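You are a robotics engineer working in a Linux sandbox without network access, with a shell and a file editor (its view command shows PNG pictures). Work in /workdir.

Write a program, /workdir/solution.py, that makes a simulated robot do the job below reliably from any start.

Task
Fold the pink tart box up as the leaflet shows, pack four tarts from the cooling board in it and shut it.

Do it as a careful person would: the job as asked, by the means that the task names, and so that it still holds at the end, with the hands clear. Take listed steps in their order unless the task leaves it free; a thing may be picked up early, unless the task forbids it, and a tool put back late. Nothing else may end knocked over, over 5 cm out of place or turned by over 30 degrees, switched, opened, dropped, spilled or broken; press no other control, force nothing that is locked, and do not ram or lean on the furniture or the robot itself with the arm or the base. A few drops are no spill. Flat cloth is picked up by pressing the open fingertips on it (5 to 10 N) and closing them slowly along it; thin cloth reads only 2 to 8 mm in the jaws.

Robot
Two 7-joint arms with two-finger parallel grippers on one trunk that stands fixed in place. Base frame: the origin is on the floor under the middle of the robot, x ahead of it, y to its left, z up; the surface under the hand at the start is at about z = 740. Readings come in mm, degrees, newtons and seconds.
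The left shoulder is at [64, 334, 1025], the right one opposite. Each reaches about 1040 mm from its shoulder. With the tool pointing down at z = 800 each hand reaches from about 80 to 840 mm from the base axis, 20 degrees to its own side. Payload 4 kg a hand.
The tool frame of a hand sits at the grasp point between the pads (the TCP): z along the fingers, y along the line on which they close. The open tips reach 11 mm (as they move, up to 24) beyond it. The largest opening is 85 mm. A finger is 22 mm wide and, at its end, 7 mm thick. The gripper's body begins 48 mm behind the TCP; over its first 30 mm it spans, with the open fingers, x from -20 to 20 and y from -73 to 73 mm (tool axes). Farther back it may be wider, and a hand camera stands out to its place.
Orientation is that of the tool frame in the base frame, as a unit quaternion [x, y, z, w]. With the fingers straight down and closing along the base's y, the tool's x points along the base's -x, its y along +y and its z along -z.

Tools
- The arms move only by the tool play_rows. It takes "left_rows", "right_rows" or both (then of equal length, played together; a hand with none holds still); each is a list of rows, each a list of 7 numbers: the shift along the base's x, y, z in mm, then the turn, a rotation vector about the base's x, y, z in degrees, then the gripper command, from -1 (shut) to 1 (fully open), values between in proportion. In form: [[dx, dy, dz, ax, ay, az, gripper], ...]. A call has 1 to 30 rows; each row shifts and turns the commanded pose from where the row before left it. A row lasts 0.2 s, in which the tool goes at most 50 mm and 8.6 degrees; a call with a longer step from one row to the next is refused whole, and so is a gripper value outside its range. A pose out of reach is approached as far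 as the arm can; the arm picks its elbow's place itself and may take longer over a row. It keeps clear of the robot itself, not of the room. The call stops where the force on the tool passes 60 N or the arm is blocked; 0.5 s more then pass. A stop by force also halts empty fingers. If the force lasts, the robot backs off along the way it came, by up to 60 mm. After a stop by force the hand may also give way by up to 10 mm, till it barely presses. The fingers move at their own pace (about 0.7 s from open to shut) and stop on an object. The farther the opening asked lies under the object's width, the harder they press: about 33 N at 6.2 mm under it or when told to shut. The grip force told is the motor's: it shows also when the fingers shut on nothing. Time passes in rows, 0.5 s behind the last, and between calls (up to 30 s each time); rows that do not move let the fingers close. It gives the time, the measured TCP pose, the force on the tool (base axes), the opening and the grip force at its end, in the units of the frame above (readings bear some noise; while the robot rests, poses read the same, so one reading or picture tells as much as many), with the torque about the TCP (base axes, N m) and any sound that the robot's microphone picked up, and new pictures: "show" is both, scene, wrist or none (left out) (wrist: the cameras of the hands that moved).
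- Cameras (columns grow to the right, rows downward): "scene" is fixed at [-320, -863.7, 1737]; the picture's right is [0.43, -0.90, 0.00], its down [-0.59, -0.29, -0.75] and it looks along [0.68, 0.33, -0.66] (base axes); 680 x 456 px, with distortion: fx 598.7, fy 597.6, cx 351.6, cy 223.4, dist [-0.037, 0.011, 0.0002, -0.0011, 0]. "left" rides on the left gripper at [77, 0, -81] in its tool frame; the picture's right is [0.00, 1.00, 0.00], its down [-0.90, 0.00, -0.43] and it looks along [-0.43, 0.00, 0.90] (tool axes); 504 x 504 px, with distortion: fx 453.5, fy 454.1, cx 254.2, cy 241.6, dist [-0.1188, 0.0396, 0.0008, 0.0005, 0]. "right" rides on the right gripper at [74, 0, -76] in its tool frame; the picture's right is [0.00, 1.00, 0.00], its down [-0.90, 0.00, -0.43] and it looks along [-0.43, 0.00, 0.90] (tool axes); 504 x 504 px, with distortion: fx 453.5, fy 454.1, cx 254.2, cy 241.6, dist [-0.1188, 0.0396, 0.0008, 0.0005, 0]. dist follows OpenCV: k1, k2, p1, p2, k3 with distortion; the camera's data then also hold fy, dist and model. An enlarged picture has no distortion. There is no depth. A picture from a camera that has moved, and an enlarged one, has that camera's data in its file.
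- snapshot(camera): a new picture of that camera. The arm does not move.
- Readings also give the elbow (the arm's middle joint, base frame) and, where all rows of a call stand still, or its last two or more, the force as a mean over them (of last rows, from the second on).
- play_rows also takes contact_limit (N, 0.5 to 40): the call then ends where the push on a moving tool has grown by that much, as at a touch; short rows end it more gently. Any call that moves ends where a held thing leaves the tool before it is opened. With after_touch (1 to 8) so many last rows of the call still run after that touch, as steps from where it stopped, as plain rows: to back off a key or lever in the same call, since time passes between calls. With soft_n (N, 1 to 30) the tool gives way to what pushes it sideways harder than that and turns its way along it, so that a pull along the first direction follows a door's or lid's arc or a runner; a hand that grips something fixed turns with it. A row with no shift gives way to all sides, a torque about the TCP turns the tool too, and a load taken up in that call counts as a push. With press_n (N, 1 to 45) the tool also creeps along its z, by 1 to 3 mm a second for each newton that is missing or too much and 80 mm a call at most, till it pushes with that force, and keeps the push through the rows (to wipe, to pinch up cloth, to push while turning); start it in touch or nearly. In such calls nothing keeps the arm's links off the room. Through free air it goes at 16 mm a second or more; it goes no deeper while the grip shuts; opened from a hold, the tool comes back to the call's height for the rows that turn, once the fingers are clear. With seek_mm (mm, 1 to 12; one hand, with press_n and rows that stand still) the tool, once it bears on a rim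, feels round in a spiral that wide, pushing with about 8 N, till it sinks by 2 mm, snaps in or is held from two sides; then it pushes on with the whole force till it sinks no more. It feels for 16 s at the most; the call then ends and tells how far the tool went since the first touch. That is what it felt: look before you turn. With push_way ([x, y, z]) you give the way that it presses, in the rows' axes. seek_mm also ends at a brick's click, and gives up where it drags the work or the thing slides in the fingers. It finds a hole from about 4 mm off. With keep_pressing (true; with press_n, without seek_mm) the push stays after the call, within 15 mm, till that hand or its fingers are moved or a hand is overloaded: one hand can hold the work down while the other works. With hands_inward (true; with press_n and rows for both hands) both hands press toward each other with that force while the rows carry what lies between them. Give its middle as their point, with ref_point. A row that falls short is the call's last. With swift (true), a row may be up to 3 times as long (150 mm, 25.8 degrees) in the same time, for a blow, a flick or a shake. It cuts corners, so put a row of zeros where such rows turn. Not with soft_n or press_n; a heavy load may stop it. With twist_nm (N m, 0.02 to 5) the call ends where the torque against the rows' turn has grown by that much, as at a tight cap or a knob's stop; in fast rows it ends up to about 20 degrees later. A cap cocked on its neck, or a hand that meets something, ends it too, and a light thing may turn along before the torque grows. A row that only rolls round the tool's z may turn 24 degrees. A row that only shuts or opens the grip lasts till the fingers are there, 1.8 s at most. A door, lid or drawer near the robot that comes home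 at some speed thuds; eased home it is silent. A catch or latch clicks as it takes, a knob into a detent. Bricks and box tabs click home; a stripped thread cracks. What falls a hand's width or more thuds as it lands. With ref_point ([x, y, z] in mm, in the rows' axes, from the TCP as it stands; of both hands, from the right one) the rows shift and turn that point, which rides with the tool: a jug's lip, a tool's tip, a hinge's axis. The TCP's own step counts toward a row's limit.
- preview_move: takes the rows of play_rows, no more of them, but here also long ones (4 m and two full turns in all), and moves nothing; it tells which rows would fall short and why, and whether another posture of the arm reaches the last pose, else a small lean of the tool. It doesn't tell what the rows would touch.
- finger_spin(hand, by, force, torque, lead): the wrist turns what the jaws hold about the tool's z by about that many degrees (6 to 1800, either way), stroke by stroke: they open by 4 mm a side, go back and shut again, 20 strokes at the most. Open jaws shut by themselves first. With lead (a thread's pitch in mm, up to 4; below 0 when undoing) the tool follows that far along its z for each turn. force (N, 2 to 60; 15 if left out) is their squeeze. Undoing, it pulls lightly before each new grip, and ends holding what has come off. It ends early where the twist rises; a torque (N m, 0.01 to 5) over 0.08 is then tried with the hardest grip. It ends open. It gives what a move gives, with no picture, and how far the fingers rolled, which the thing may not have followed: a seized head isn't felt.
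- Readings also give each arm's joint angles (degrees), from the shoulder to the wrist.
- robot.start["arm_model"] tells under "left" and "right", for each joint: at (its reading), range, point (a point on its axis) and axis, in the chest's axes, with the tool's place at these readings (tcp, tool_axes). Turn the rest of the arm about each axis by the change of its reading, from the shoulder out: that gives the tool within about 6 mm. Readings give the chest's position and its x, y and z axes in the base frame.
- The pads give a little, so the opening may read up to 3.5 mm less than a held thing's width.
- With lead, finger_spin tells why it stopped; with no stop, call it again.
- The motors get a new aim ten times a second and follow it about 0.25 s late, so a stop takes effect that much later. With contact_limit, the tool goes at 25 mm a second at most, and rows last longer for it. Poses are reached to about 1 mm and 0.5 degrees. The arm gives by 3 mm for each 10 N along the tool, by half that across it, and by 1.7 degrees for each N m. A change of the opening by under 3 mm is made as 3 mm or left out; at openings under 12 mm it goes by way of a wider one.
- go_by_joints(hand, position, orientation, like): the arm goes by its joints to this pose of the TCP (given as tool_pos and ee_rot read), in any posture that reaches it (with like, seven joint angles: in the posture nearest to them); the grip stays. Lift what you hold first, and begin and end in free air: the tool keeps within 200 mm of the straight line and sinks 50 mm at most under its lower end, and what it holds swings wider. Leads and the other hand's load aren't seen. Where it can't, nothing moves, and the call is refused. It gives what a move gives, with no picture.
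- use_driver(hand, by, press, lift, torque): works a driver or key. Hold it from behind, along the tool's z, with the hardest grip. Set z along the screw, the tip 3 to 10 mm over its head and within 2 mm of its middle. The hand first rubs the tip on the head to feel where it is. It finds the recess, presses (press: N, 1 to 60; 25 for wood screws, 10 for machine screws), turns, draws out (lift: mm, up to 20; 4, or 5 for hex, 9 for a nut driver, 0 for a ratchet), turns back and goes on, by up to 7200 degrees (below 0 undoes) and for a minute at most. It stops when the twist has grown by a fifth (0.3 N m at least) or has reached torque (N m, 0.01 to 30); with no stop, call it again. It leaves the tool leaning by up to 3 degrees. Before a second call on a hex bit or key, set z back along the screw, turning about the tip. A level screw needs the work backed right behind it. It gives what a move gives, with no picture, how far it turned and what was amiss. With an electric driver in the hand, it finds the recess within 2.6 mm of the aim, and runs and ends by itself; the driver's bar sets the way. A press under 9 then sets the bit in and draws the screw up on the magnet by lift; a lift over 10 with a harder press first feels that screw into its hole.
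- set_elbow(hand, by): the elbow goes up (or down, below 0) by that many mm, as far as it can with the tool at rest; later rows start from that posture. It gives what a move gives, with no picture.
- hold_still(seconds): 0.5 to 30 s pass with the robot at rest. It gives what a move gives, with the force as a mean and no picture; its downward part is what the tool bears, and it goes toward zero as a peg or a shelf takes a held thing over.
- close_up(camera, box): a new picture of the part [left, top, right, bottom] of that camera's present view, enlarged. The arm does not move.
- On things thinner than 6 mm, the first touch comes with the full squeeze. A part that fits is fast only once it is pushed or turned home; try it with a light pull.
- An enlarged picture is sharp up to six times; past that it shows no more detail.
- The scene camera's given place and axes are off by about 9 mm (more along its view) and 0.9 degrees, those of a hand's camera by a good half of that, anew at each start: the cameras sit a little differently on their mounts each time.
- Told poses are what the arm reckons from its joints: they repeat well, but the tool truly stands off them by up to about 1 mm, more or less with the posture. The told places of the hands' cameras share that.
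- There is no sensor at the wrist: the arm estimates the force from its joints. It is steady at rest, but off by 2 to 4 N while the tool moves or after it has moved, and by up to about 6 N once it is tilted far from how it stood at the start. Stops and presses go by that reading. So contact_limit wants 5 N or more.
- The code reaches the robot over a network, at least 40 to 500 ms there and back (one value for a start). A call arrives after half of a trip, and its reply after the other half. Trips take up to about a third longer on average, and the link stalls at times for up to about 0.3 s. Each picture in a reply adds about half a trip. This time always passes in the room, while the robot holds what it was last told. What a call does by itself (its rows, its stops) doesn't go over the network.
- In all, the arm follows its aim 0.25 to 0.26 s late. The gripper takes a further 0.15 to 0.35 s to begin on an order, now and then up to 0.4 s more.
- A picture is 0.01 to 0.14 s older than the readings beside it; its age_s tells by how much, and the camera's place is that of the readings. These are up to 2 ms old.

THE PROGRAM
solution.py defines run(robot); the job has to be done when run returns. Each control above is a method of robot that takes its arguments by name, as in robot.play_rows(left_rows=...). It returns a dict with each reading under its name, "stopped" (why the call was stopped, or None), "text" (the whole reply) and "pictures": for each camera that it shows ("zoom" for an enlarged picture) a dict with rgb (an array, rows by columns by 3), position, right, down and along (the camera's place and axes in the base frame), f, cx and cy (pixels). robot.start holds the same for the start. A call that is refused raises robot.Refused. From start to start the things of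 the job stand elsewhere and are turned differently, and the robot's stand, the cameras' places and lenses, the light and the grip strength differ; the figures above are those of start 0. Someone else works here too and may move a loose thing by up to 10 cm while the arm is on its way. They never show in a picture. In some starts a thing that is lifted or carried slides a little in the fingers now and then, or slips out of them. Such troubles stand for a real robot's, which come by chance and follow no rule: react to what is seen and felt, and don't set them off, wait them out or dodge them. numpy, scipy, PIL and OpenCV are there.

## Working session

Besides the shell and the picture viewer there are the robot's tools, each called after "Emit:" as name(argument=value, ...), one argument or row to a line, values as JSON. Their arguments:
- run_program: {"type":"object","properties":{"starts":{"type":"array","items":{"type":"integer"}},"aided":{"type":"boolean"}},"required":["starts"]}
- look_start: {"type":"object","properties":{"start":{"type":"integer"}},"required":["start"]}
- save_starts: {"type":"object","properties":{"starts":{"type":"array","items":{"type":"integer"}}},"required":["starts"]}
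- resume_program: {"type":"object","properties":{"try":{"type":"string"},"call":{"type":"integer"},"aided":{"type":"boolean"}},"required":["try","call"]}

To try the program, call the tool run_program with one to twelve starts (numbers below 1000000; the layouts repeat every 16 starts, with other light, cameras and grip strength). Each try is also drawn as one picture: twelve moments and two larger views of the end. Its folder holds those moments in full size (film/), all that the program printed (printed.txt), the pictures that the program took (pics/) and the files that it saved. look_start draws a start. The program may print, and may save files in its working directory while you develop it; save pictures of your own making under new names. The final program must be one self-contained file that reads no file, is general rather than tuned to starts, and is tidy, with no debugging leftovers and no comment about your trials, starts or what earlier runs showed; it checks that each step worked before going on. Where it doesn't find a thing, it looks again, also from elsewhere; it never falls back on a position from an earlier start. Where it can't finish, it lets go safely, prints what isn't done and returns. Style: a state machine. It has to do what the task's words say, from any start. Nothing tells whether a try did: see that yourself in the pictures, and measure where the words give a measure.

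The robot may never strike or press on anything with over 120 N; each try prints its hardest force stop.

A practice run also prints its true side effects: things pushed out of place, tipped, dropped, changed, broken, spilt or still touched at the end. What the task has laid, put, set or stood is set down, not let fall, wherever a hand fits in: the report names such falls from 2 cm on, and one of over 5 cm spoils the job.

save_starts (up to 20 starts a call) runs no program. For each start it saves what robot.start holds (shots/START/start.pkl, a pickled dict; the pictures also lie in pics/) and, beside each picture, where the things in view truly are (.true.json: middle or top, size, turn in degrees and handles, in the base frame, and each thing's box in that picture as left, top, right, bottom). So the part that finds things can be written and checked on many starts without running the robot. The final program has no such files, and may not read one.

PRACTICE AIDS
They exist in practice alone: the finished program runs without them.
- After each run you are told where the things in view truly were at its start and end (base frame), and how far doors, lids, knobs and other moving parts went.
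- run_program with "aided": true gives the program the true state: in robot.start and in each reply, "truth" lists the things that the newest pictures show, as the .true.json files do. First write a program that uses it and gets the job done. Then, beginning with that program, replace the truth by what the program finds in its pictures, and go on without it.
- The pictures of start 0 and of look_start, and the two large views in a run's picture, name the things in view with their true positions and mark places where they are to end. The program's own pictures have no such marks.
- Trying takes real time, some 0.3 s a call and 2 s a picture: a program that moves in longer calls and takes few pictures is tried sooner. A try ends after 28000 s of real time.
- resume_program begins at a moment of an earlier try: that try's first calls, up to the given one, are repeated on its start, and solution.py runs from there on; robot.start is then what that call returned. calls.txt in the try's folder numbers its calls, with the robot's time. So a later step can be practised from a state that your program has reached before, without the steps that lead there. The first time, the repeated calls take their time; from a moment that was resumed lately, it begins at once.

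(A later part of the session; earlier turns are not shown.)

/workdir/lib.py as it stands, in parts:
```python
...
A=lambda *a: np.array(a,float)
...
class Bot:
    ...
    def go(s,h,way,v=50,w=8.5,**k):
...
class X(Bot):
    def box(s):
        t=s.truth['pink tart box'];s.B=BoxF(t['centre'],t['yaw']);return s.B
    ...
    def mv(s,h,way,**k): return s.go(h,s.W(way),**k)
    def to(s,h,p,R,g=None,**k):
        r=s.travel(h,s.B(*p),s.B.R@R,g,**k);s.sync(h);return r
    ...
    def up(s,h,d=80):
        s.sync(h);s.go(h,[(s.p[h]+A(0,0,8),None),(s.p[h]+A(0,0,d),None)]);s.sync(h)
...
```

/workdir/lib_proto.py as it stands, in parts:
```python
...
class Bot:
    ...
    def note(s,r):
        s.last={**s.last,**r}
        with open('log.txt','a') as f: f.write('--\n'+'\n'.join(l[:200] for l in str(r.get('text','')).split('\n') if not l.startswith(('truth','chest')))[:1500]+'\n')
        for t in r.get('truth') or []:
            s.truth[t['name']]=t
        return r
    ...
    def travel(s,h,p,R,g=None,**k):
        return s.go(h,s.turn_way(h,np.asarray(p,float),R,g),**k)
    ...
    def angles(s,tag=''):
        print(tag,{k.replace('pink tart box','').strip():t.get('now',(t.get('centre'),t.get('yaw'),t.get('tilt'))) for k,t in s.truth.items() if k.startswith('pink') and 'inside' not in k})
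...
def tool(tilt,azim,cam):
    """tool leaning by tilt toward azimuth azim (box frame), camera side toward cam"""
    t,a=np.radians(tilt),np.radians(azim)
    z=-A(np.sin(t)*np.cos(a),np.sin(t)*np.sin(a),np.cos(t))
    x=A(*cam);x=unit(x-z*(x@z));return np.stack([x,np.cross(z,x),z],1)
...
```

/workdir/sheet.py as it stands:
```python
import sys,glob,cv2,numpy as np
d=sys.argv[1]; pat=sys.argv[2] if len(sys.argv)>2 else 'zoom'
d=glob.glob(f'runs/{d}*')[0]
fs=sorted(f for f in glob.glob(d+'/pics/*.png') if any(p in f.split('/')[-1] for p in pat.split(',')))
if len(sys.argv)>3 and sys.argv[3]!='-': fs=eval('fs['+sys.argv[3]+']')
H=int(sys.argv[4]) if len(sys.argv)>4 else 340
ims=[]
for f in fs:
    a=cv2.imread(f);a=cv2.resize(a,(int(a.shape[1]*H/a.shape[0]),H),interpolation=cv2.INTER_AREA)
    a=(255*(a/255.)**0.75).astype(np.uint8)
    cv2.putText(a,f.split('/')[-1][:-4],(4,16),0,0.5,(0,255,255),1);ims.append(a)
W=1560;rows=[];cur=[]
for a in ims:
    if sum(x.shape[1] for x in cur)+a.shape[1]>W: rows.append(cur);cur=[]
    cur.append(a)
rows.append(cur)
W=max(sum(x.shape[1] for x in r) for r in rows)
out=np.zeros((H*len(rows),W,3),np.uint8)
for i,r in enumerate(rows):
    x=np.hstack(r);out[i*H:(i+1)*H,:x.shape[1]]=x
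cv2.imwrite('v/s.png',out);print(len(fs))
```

View /workdir/v/s.png

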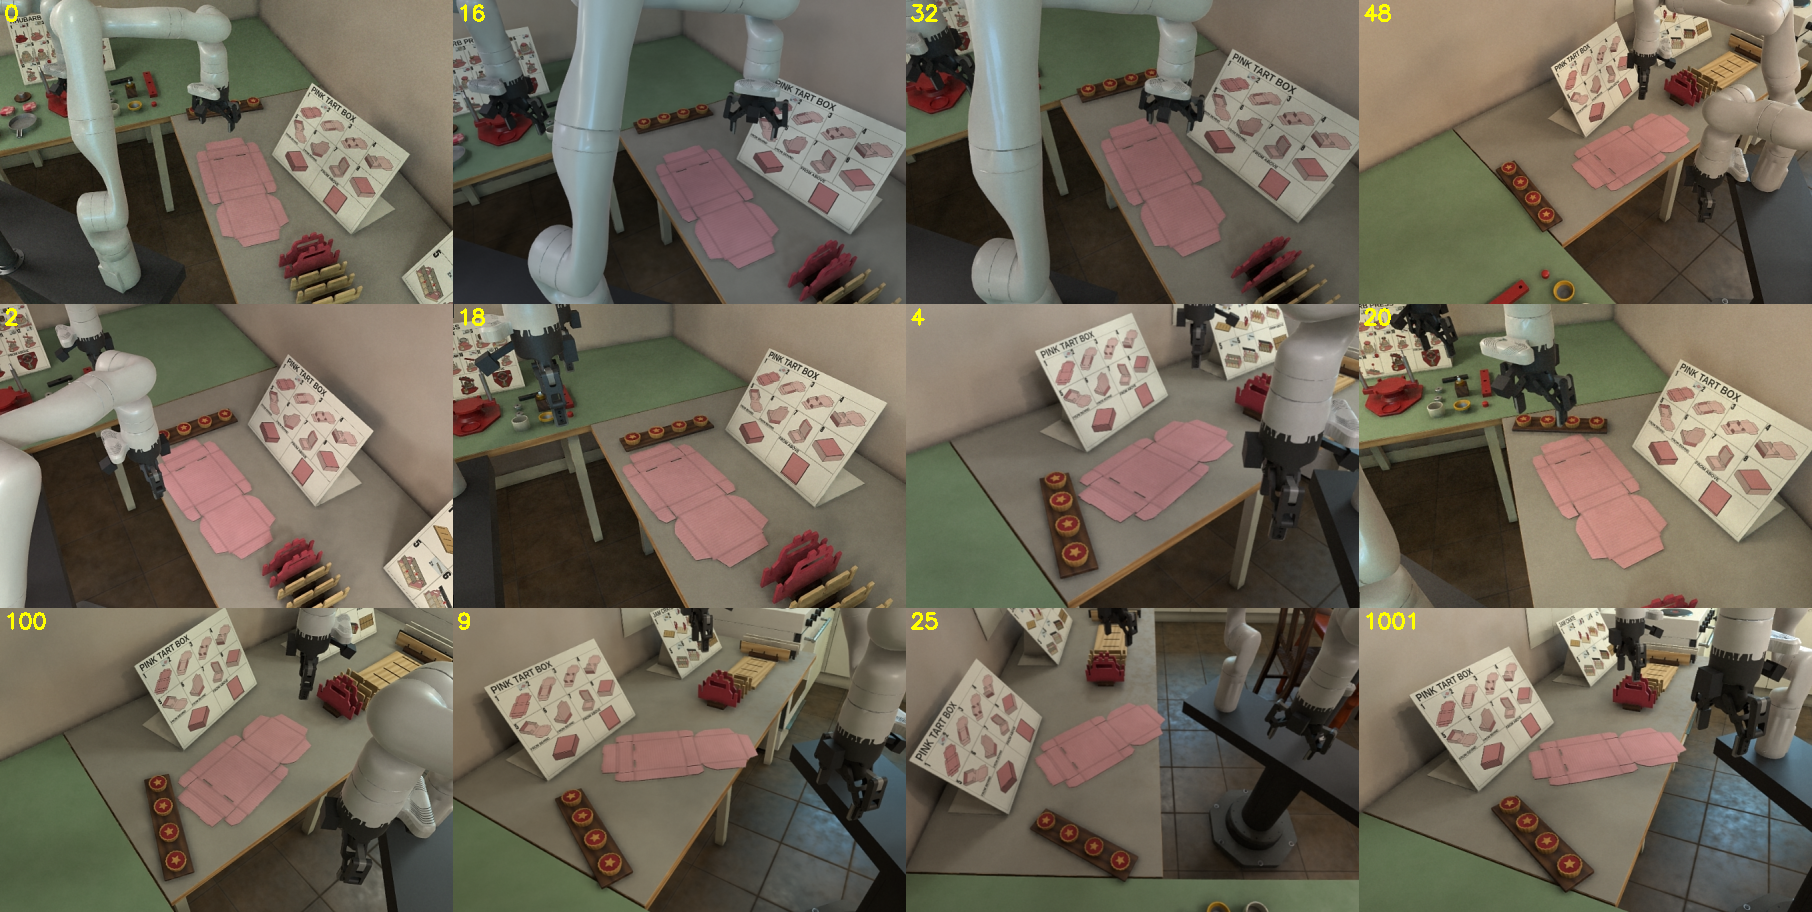

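```bash
cd /workdir
python3 -c "
import json,glob,pickle,numpy as np
np.set_printoptions(precision=1,suppress=True,linewidth=200)
st=pickle.load(open('shots/0/start.pkl','rb'))
m=st['arm_model']['right']
for k in m: print(k,np.array(m[k]).tolist())
print([k for k in st]); print({k:v for k,v in st['pictures']['right'].items() if k!='rgb'})
for s in range(16):
    T={}
    for f in sorted(glob.glob(f'shots/{s}/pics/*.true.json')):
        t=json.load(open(f))
        for x in (t if isinstance(t,list) else t.get('things',t)):
            T.setdefault(x['name'],[]).append(x)
    st=pickle.load(open(f'shots/{s}/start.pkl','rb'))
    P=np.array(sorted({tuple(x['centre'][:2]) for x in T.get('tart',[])}))
    out=[]
    for p in P:
        best=[]
        for sy in(-334,334):
            d=np.hypot(p[0]-64,p[1]-sy)
            ts=[t for t in range(0,80) if np.hypot(d-309*np.sin(np.radians(t)),775+309*np.cos(np.radians(t))-1025)<=705]
            best.append(ts[0] if ts else 99)
        out.append((int(p[0]),int(p[1]),*best))
    print(s,out,st['right_joint angles'][6],st['left_joint angles'][6])
"
cat > solution.py <<'E'
import sys
sys.path.insert(0,'/workdir')
from stages import *
def run(robot):
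    b=X(robot);b.box()
    b.up('left',60);b.mv('left',[((230,-60,170),None)])
    b.up('right',130)
    for p,R in (((-40,-30,200),V),((-40,160,200),V),((-20,-30,130),V)):
        b.to('right',p,R,1);b.go('right',[S]);b.note(robot.snapshot(camera='right'))
    b.to('right',(-120,100,200),V)
    b.to('left',(110,-20,150),tool(45,0,(0,0,1)),1);b.go('left',[S]);b.note(robot.snapshot(camera='left'))
    b.angles()
E
```

```text
at [32.63, 25.38, 65.51, 93.26, -23.61, 76.7, -143.59]
range [[-175.0, 175.0], [-126.0, 126.0], [-175.0, 175.0], [2.0, 145.0], [-175.0, 175.0], [-117.0, 117.0], [-175.0, 175.0]]
point [[60.0, -330.0, -128.4], [62.9, -334.5, 0.0], [142.3, -291.3, 190.1], [221.2, -237.6, 377.7], [387.7, -352.7, 327.5], [470.8, -413.7, 303.3], [471.1, -413.7, 135.8]]
axis [[0.0, 0.0, 1.0], [-0.5393, 0.8421, 0.0], [-0.3609, -0.2311, -0.9035], [0.4689, 0.7925, -0.39], [-0.7843, 0.5766, 0.2287], [0.5923, 0.8057, -0.0001], [-0.001, 0.0008, 1.0]]
slides [False, False, False, False, False, False, False]
tcp [471.2, -413.8, -6.2]
tool_axes [[-1.0, -0.0015, -0.001], [-0.0015, 1.0, -0.0008], [0.001, -0.0008, -1.0]]
['stopped', 'text', 'clock', 'left_tool_pos', 'left_ee_rot', 'left_force', 'left_torque', 'left_width', 'left_finger_force', 'left_joint angles', 'left_elbow', 'right_tool_pos', 'right_ee_rot', 'right_force', 'right_torque', 'right_width', 'right_finger_force', 'right_joint angles', 'right_elbow', 'chest position', 'chest axes', 'pictures', 'arm_model']
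{'position': array([ 397.1, -414.3, 1094.5]), 'right': array([-0.,  1., -0.]), 'down': array([0.9, 0. , 0.4]), 'along': array([ 0.4, -0. , -0.9]), 'f': 453.5, 'cx': 254.2, 'cy': 241.6, 'fy': 454.1, 'dist': array([-0.1,  0. ,  0. ,  0. ,  0. ]), 'model': 'radial', 'age_s': 0.044}
0 [(795, -129, 11, 32), (848, -193, 18, 52), (901, -257, 27, 99), (955, -320, 38, 99)] -143.6 133.8
1 [(752, -190, 1, 32), (832, -213, 14, 51), (912, -236, 29, 99), (992, -259, 48, 99)] -140.9 136.2
2 [(596, 305, 25, 0), (679, 304, 36, 0), (762, 302, 52, 0), (845, 301, 99, 15)] 138.1 135.1
3 [(748, -159, 1, 27), (779, -236, 4, 43), (811, -312, 9, 99), (843, -389, 15, 99)] -137.9 142.3
4 [(707, -102, 0, 14), (743, -177, 0, 29), (779, -252, 4, 46), (815, -327, 9, 99)] -137.9 132.8
5 [(753, -98, 5, 21), (794, -170, 9, 37), (834, -242, 14, 58), (875, -315, 21, 99)] 144.7 140.0
6 [(846, -132, 20, 42), (882, -207, 24, 71), (917, -282, 30, 99), (953, -357, 37, 99)] -142.9 134.8
7 [(651, -232, 0, 22), (733, -220, 0, 32), (815, -207, 11, 46), (897, -195, 27, 99)] -141.1 123.9
8 [(717, -232, 0, 32), (772, -294, 2, 53), (826, -357, 12, 99), (881, -419, 23, 99)] -134.2 135.3
9 [(792, -147, 10, 33), (818, -226, 11, 50), (844, -305, 15, 99), (870, -383, 20, 99)] -134.2 128.0
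10 [(674, -124, 0, 12), (719, -193, 0, 27), (765, -262, 1, 45), (811, -331, 9, 99)] -154.5 123.7
11 [(784, -108, 10, 28), (806, -188, 10, 41), (828, -268, 12, 64), (851, -348, 16, 99)] -141.4 124.8
12 [(791, -145, 9, 33), (852, -201, 19, 55), (914, -257, 29, 99), (976, -312, 43, 99)] -137.3 124.2
13 [(739, -81, 4, 17), (775, -155, 6, 31), (812, -230, 10, 50), (848, -304, 16, 99)] -143.4 136.9
14 [(720, -148, 0, 21), (792, -190, 8, 39), (864, -232, 20, 70), (936, -274, 34, 99)] -143.4 136.8
15 [(570, 358, 30, 0), (652, 344, 39, 0), (734, 330, 52, 0), (815, 316, 99, 10)] 135.0 -144.5
```

Emit:
resume_program(
  try="025_start4",
  call=65,
  aided=true,
)

```text
start 4: the program ran to its end; ended at 162 s after 16 calls; force stops 0; side effects: none; picture: runs/043_start4/film.png
truly, at the start (base frame, mm): pink tart box middle [597.0, -400.0, 741.0], turned 146.0 degrees; tart middle [779.0, -252.0, 759.0], turned -81.0 degrees; pink tart box inside top [596.0, -401.0, 743.0], turned 146.0 degrees; tart middle [815.0, -327.0, 759.0], turned -44.0 degrees; tart middle [743.0, -177.0, 759.0], turned -118.0 degrees; tart middle [707.0, -102.0, 759.0], turned -155.0 degrees; pink tart box lid middle [484.0, -566.0, 741.0], turned to 0.0 degrees (shut 90.0, open 0.0); pink tart box left lid wing middle [556.0, -618.0, 741.0], turned to 0.0 degrees (shut 90.0, open 0.0); pink tart box lid flap middle [431.0, -643.0, 741.0], turned to 0.0 degrees (shut 90.0, open 0.0); pink tart box right lid wing middle [409.0, -519.0, 741.0], turned to 0.0 degrees (shut 90.0, open 0.0); pink tart box back wall middle [539.0, -485.0, 741.0], turned to -0.0 degrees (shut 90.0, open 0.0); pink tart box left back ear middle [621.0, -540.0, 741.0], turned to 0.0 degrees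 (shut 90.0, open 0.0); pink tart box right back ear middle [459.0, -430.0, 741.0], turned to 0.0 degrees (shut 90.0, open 0.0); crate end middle [287.0, -731.0, 810.0], turned -135.0 degrees; tart box leaflet middle [754.0, -706.0, 873.0], turned -119.0 degrees; pink tart box left side middle [679.0, -455.0, 741.0], turned to 0.0 degrees (shut 90.0, open 0.0)
truly, at the end (base frame, mm): pink tart box middle [468.0, -288.0, 741.0], turned 134.0 degrees; tart middle [779.0, -252.0, 759.0], turned -81.0 degrees; pink tart box inside top [467.0, -289.0, 743.0], turned 134.0 degrees; tart middle [815.0, -327.0, 759.0], turned -44.0 degrees; tart middle [743.0, -177.0, 759.0], turned -118.0 degrees; tart middle [707.0, -102.0, 759.0], turned -155.0 degrees; pink tart box right side middle [415.0, -232.0, 763.0], turned to 89.5 degrees (shut 90.0, open 0.0); pink tart box right front ear middle [493.0, -195.0, 763.0], turned to 82.0 degrees (shut 90.0, open 0.0); pink tart box right back ear middle [371.0, -307.0, 763.0], turned to 75.3 degrees (shut 90.0, open 0.0); pink tart box left back ear middle [446.0, -383.0, 764.0], turned to 81.2 degrees (shut 90.0, open 0.0); pink tart box front wall middle [543.0, -216.0, 742.0], turned to 0.1 degrees (shut 90.0, open 0.0); pink tart box left side middle [522.0, -344.0, 763.0], turned to 86.4 degrees (shut 90.0, open 0.0); pink tart box left front ear middle [563.0, -268.0, 765.0], turned to 82.0 degrees (shut 90.0, open 0.0); pink tart box wall top middle [561.0, -199.0, 742.0], turned to -0.0 degrees (shut 90.0, open 0.0); pink tart box back wall middle [394.0, -359.0, 742.0], turned to 0.0 degrees (shut 90.0, open 0.0); pink tart box left lid wing middle [382.0, -492.0, 742.0], turned to 0.0 degrees (shut 90.0, open 0.0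)
truly, parts that move: pink tart box lid turns from 90 (shut) to 0 (open) degrees: 0 at the start, -0.2 to 0 on the way, -0.1 at the end; pink tart box left lid wing turns from 90 (shut) to 0 (open) degrees: 0 at the start, 0 to 0 on the way, 0 at the end; pink tart box lid flap turns from 90 (shut) to 0 (open) degrees: 0 at the start, 0 to 0 on the way, 0 at the end; pink tart box right lid wing turns from 90 (shut) to 0 (open) degrees: 0 at the start, 0 to 0 on the way, -0 at the end; pink tart box back wall turns from 90 (shut) to 0 (open) degrees: -0 at the start, -0 to 0.4 on the way, 0 at the end; pink tart box left back ear turns from 90 (shut) to 0 (open) degrees: 0 at the start, -64.5 to 139.2 on the way, 81.2 at the end; pink tart box right back ear turns from 90 (shut) to 0 (open) degrees: 0 at the start, -50.5 to 140.2 on the way, 75.3 at the end; pink tart box left side turns from 90 (shut) to 0 (open) degrees: 0 at the start, -0.1 to 156.4 on the way, 86.4 at the end
 {'': ([468.0, -288.0, 741.0], 134.0, 0), 'right back ear': 75.3, 'back wall': 0.0, 'left back ear': 81.2, 'right front ear': 82.0, 'right side': 89.5, 'front wall': 0.1, 'wall top': -0.0, 'left side': 86.4, 'inner wall': -0.0, 'left front ear': 82.0, 'left lid wing': 0.0, 'lid': -0.1, 'lid flap': 0.0, 'right lid wing': -0.0}
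```

```bash
cd /workdir && ls runs/043_start4/pics runs/043_start4 && python3 sheet.py 043 right.png,left.png -4: 750
```

```text
runs/043_start4:
calls.txt
film
film.png
log.txt
pics
printed.txt
solution.py

runs/043_start4/pics:
088_zoom.json
088_zoom.png
095_right.json
095_right.png
098_right.json
098_right.png
102_right.json
102_right.png
106_left.json
106_left.png
4
```

View /workdir/v/s.png

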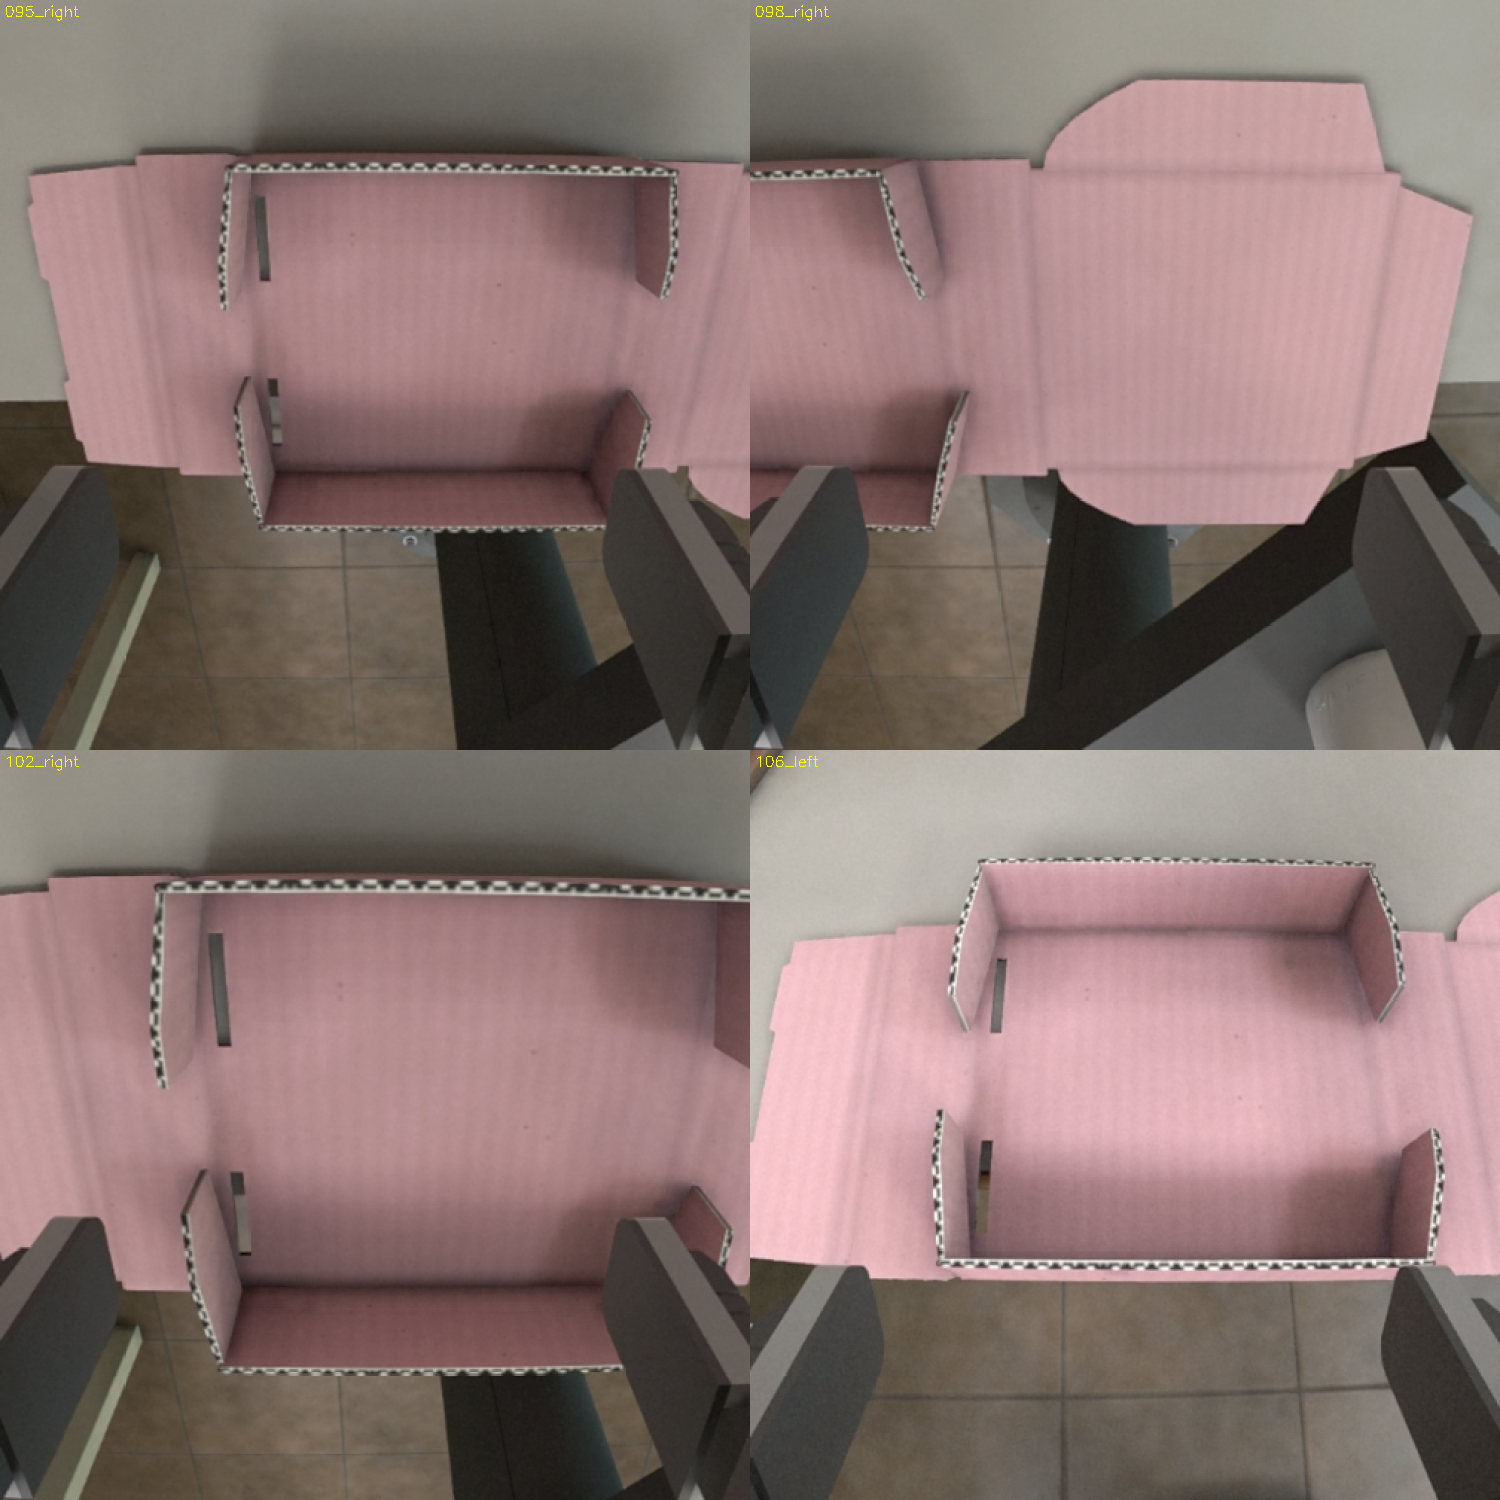

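```bash
cd /workdir && cat > solution.py <<'E'
import sys,pickle
sys.path.insert(0,'/workdir')
from stages import *
def run(robot):
    b=X(robot);b.box();out=[]
    b.up('right',130)
    def snap(h):
        b.go(h,[S]);r=b.note(robot.snapshot(camera=h));out.append((h,r['pictures'][h],dict(b.last,pictures=None),dict(b.truth)))
    for p,R in (((-40,-30,200),V),((-40,160,200),V),((-20,60,380),V),((0,-90,130),tool(25,0,(-1,0,0))),((0,50,130),tool(25,0,(-1,0,0))),((0,220,130),tool(25,0,(-1,0,0))),((0,60,220),tool(10,-90,(0,1,0))),((0,0,220),tool(10,90,(0,-1,0)))):
        b.to('right',p,R,1);snap('right')
    b.travel('right',A(700,-200,930),tool(25,180,(1,0,0)),1);snap('right')
    b.travel('right',A(743,-178,850),tool(0,180,(1,0,0)),1);snap('right')
    b.to('right',(-120,200,250),V)
    for p,R in (((110,-20,150),tool(45,0,(0,0,1))),((110,120,200),tool(45,-20,(0,0,1)))):
        b.to('left',p,R,1);snap('left')
    pickle.dump(out,open('views.pkl','wb'))
E
```

```text
(no output)
```

Emit:
resume_program(
  try="023_start4",
  call=4,
  aided=true,
)

```text
start 4: the program ran to its end; ended at 56 s after 38 calls; force stops 0; side effects: none; picture: runs/044_start4/film.png
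truly, at the start (base frame, mm): pink tart box middle [597.0, -400.0, 741.0], turned 146.0 degrees; tart middle [779.0, -252.0, 759.0], turned -81.0 degrees; pink tart box inside top [596.0, -401.0, 743.0], turned 146.0 degrees; tart middle [815.0, -327.0, 759.0], turned -44.0 degrees; tart middle [743.0, -177.0, 759.0], turned -118.0 degrees; tart middle [707.0, -102.0, 759.0], turned -155.0 degrees; pink tart box lid middle [484.0, -566.0, 741.0], turned to 0.0 degrees (shut 90.0, open 0.0); pink tart box left lid wing middle [556.0, -618.0, 741.0], turned to 0.0 degrees (shut 90.0, open 0.0); pink tart box lid flap middle [431.0, -643.0, 741.0], turned to 0.0 degrees (shut 90.0, open 0.0); pink tart box right lid wing middle [409.0, -519.0, 741.0], turned to 0.0 degrees (shut 90.0, open 0.0); pink tart box back wall middle [539.0, -485.0, 741.0], turned to -0.0 degrees (shut 90.0, open 0.0); pink tart box left back ear middle [621.0, -540.0, 741.0], turned to 0.0 degrees (shut 90.0, open 0.0); pink tart box right back ear middle [459.0, -430.0, 741.0], turned to 0.0 degrees (shut 90.0, open 0.0); crate end middle [287.0, -731.0, 810.0], turned -135.0 degrees; tart box leaflet middle [754.0, -706.0, 873.0], turned -119.0 degrees; pink tart box left side middle [679.0, -455.0, 741.0], turned to 0.0 degrees (shut 90.0, open 0.0)
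truly, at the end (base frame, mm): pink tart box middle [467.0, -288.0, 742.0], turned 136.0 degrees; tart middle [779.0, -252.0, 759.0], turned -81.0 degrees; pink tart box inside top [466.0, -289.0, 743.0], turned 136.0 degrees; tart middle [815.0, -327.0, 759.0], turned -44.0 degrees; tart middle [743.0, -177.0, 759.0], turned -118.0 degrees; tart middle [707.0, -102.0, 759.0], turned -155.0 degrees; pink tart box right back ear middle [325.0, -294.0, 741.0], turned to 0.0 degrees (shut 90.0, open 0.0); pink tart box right lid wing middle [262.0, -374.0, 741.0], turned to 0.0 degrees (shut 90.0, open 0.0); pink tart box back wall middle [395.0, -362.0, 742.0], turned to -0.0 degrees (shut 90.0, open 0.0); pink tart box right side middle [396.0, -220.0, 741.0], turned to -0.0 degrees (shut 90.0, open 0.0); pink tart box lid middle [327.0, -433.0, 742.0], turned to 0.0 degrees (shut 90.0, open 0.0); pink tart box left lid wing middle [389.0, -496.0, 742.0], turned to 0.0 degrees (shut 90.0, open 0.0); pink tart box left back ear middle [466.0, -430.0, 742.0], turned to -0.0 degrees (shut 90.0, open 0.0); pink tart box lid flap middle [262.0, -500.0, 742.0], turned to 0.0 degrees (shut 90.0, open 0.0); pink tart box right front ear middle [469.0, -144.0, 741.0], turned to 0.0 degrees (shut 90.0, open 0.0); pink tart box left side middle [538.0, -356.0, 742.0], turned to -0.1 degrees (shut 90.0, open 0.0)
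truly, parts that move: pink tart box lid turns from 90 (shut) to 0 (open) degrees: 0 at the start, 0 to 0 on the way, 0 at the end; pink tart box left lid wing turns from 90 (shut) to 0 (open) degrees: 0 at the start, 0 to 0 on the way, 0 at the end; pink tart box lid flap turns from 90 (shut) to 0 (open) degrees: 0 at the start, 0 to 0 on the way, 0 at the end; pink tart box right lid wing turns from 90 (shut) to 0 (open) degrees: 0 at the start, 0 to 0 on the way, 0 at the end; pink tart box back wall turns from 90 (shut) to 0 (open) degrees: -0 at the start, -0 to -0 on the way, -0 at the end; pink tart box left back ear turns from 90 (shut) to 0 (open) degrees: 0 at the start, 0 to 0 on the way, -0 at the end; pink tart box right back ear turns from 90 (shut) to 0 (open) degrees: 0 at the start, 0 to 0 on the way, 0 at the end; pink tart box left side turns from 90 (shut) to 0 (open) degrees: 0 at the start, -0.1 to 0 on the way, -0.1 at the end
SHORT ['right hand out of reach, approached as far as the arm can: row 3 (row 3: joint 4 at its end (1 is at the shoulder); short by 19.0 mm and 0.0 degrees)'] [-12.3, 11.8, -19.7, 144.8, 73.0, 24.1, -118.7]
```

```bash
cd /workdir && python3 sheet.py 044 right.png,left.png -12: 390
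```

```text
12
```

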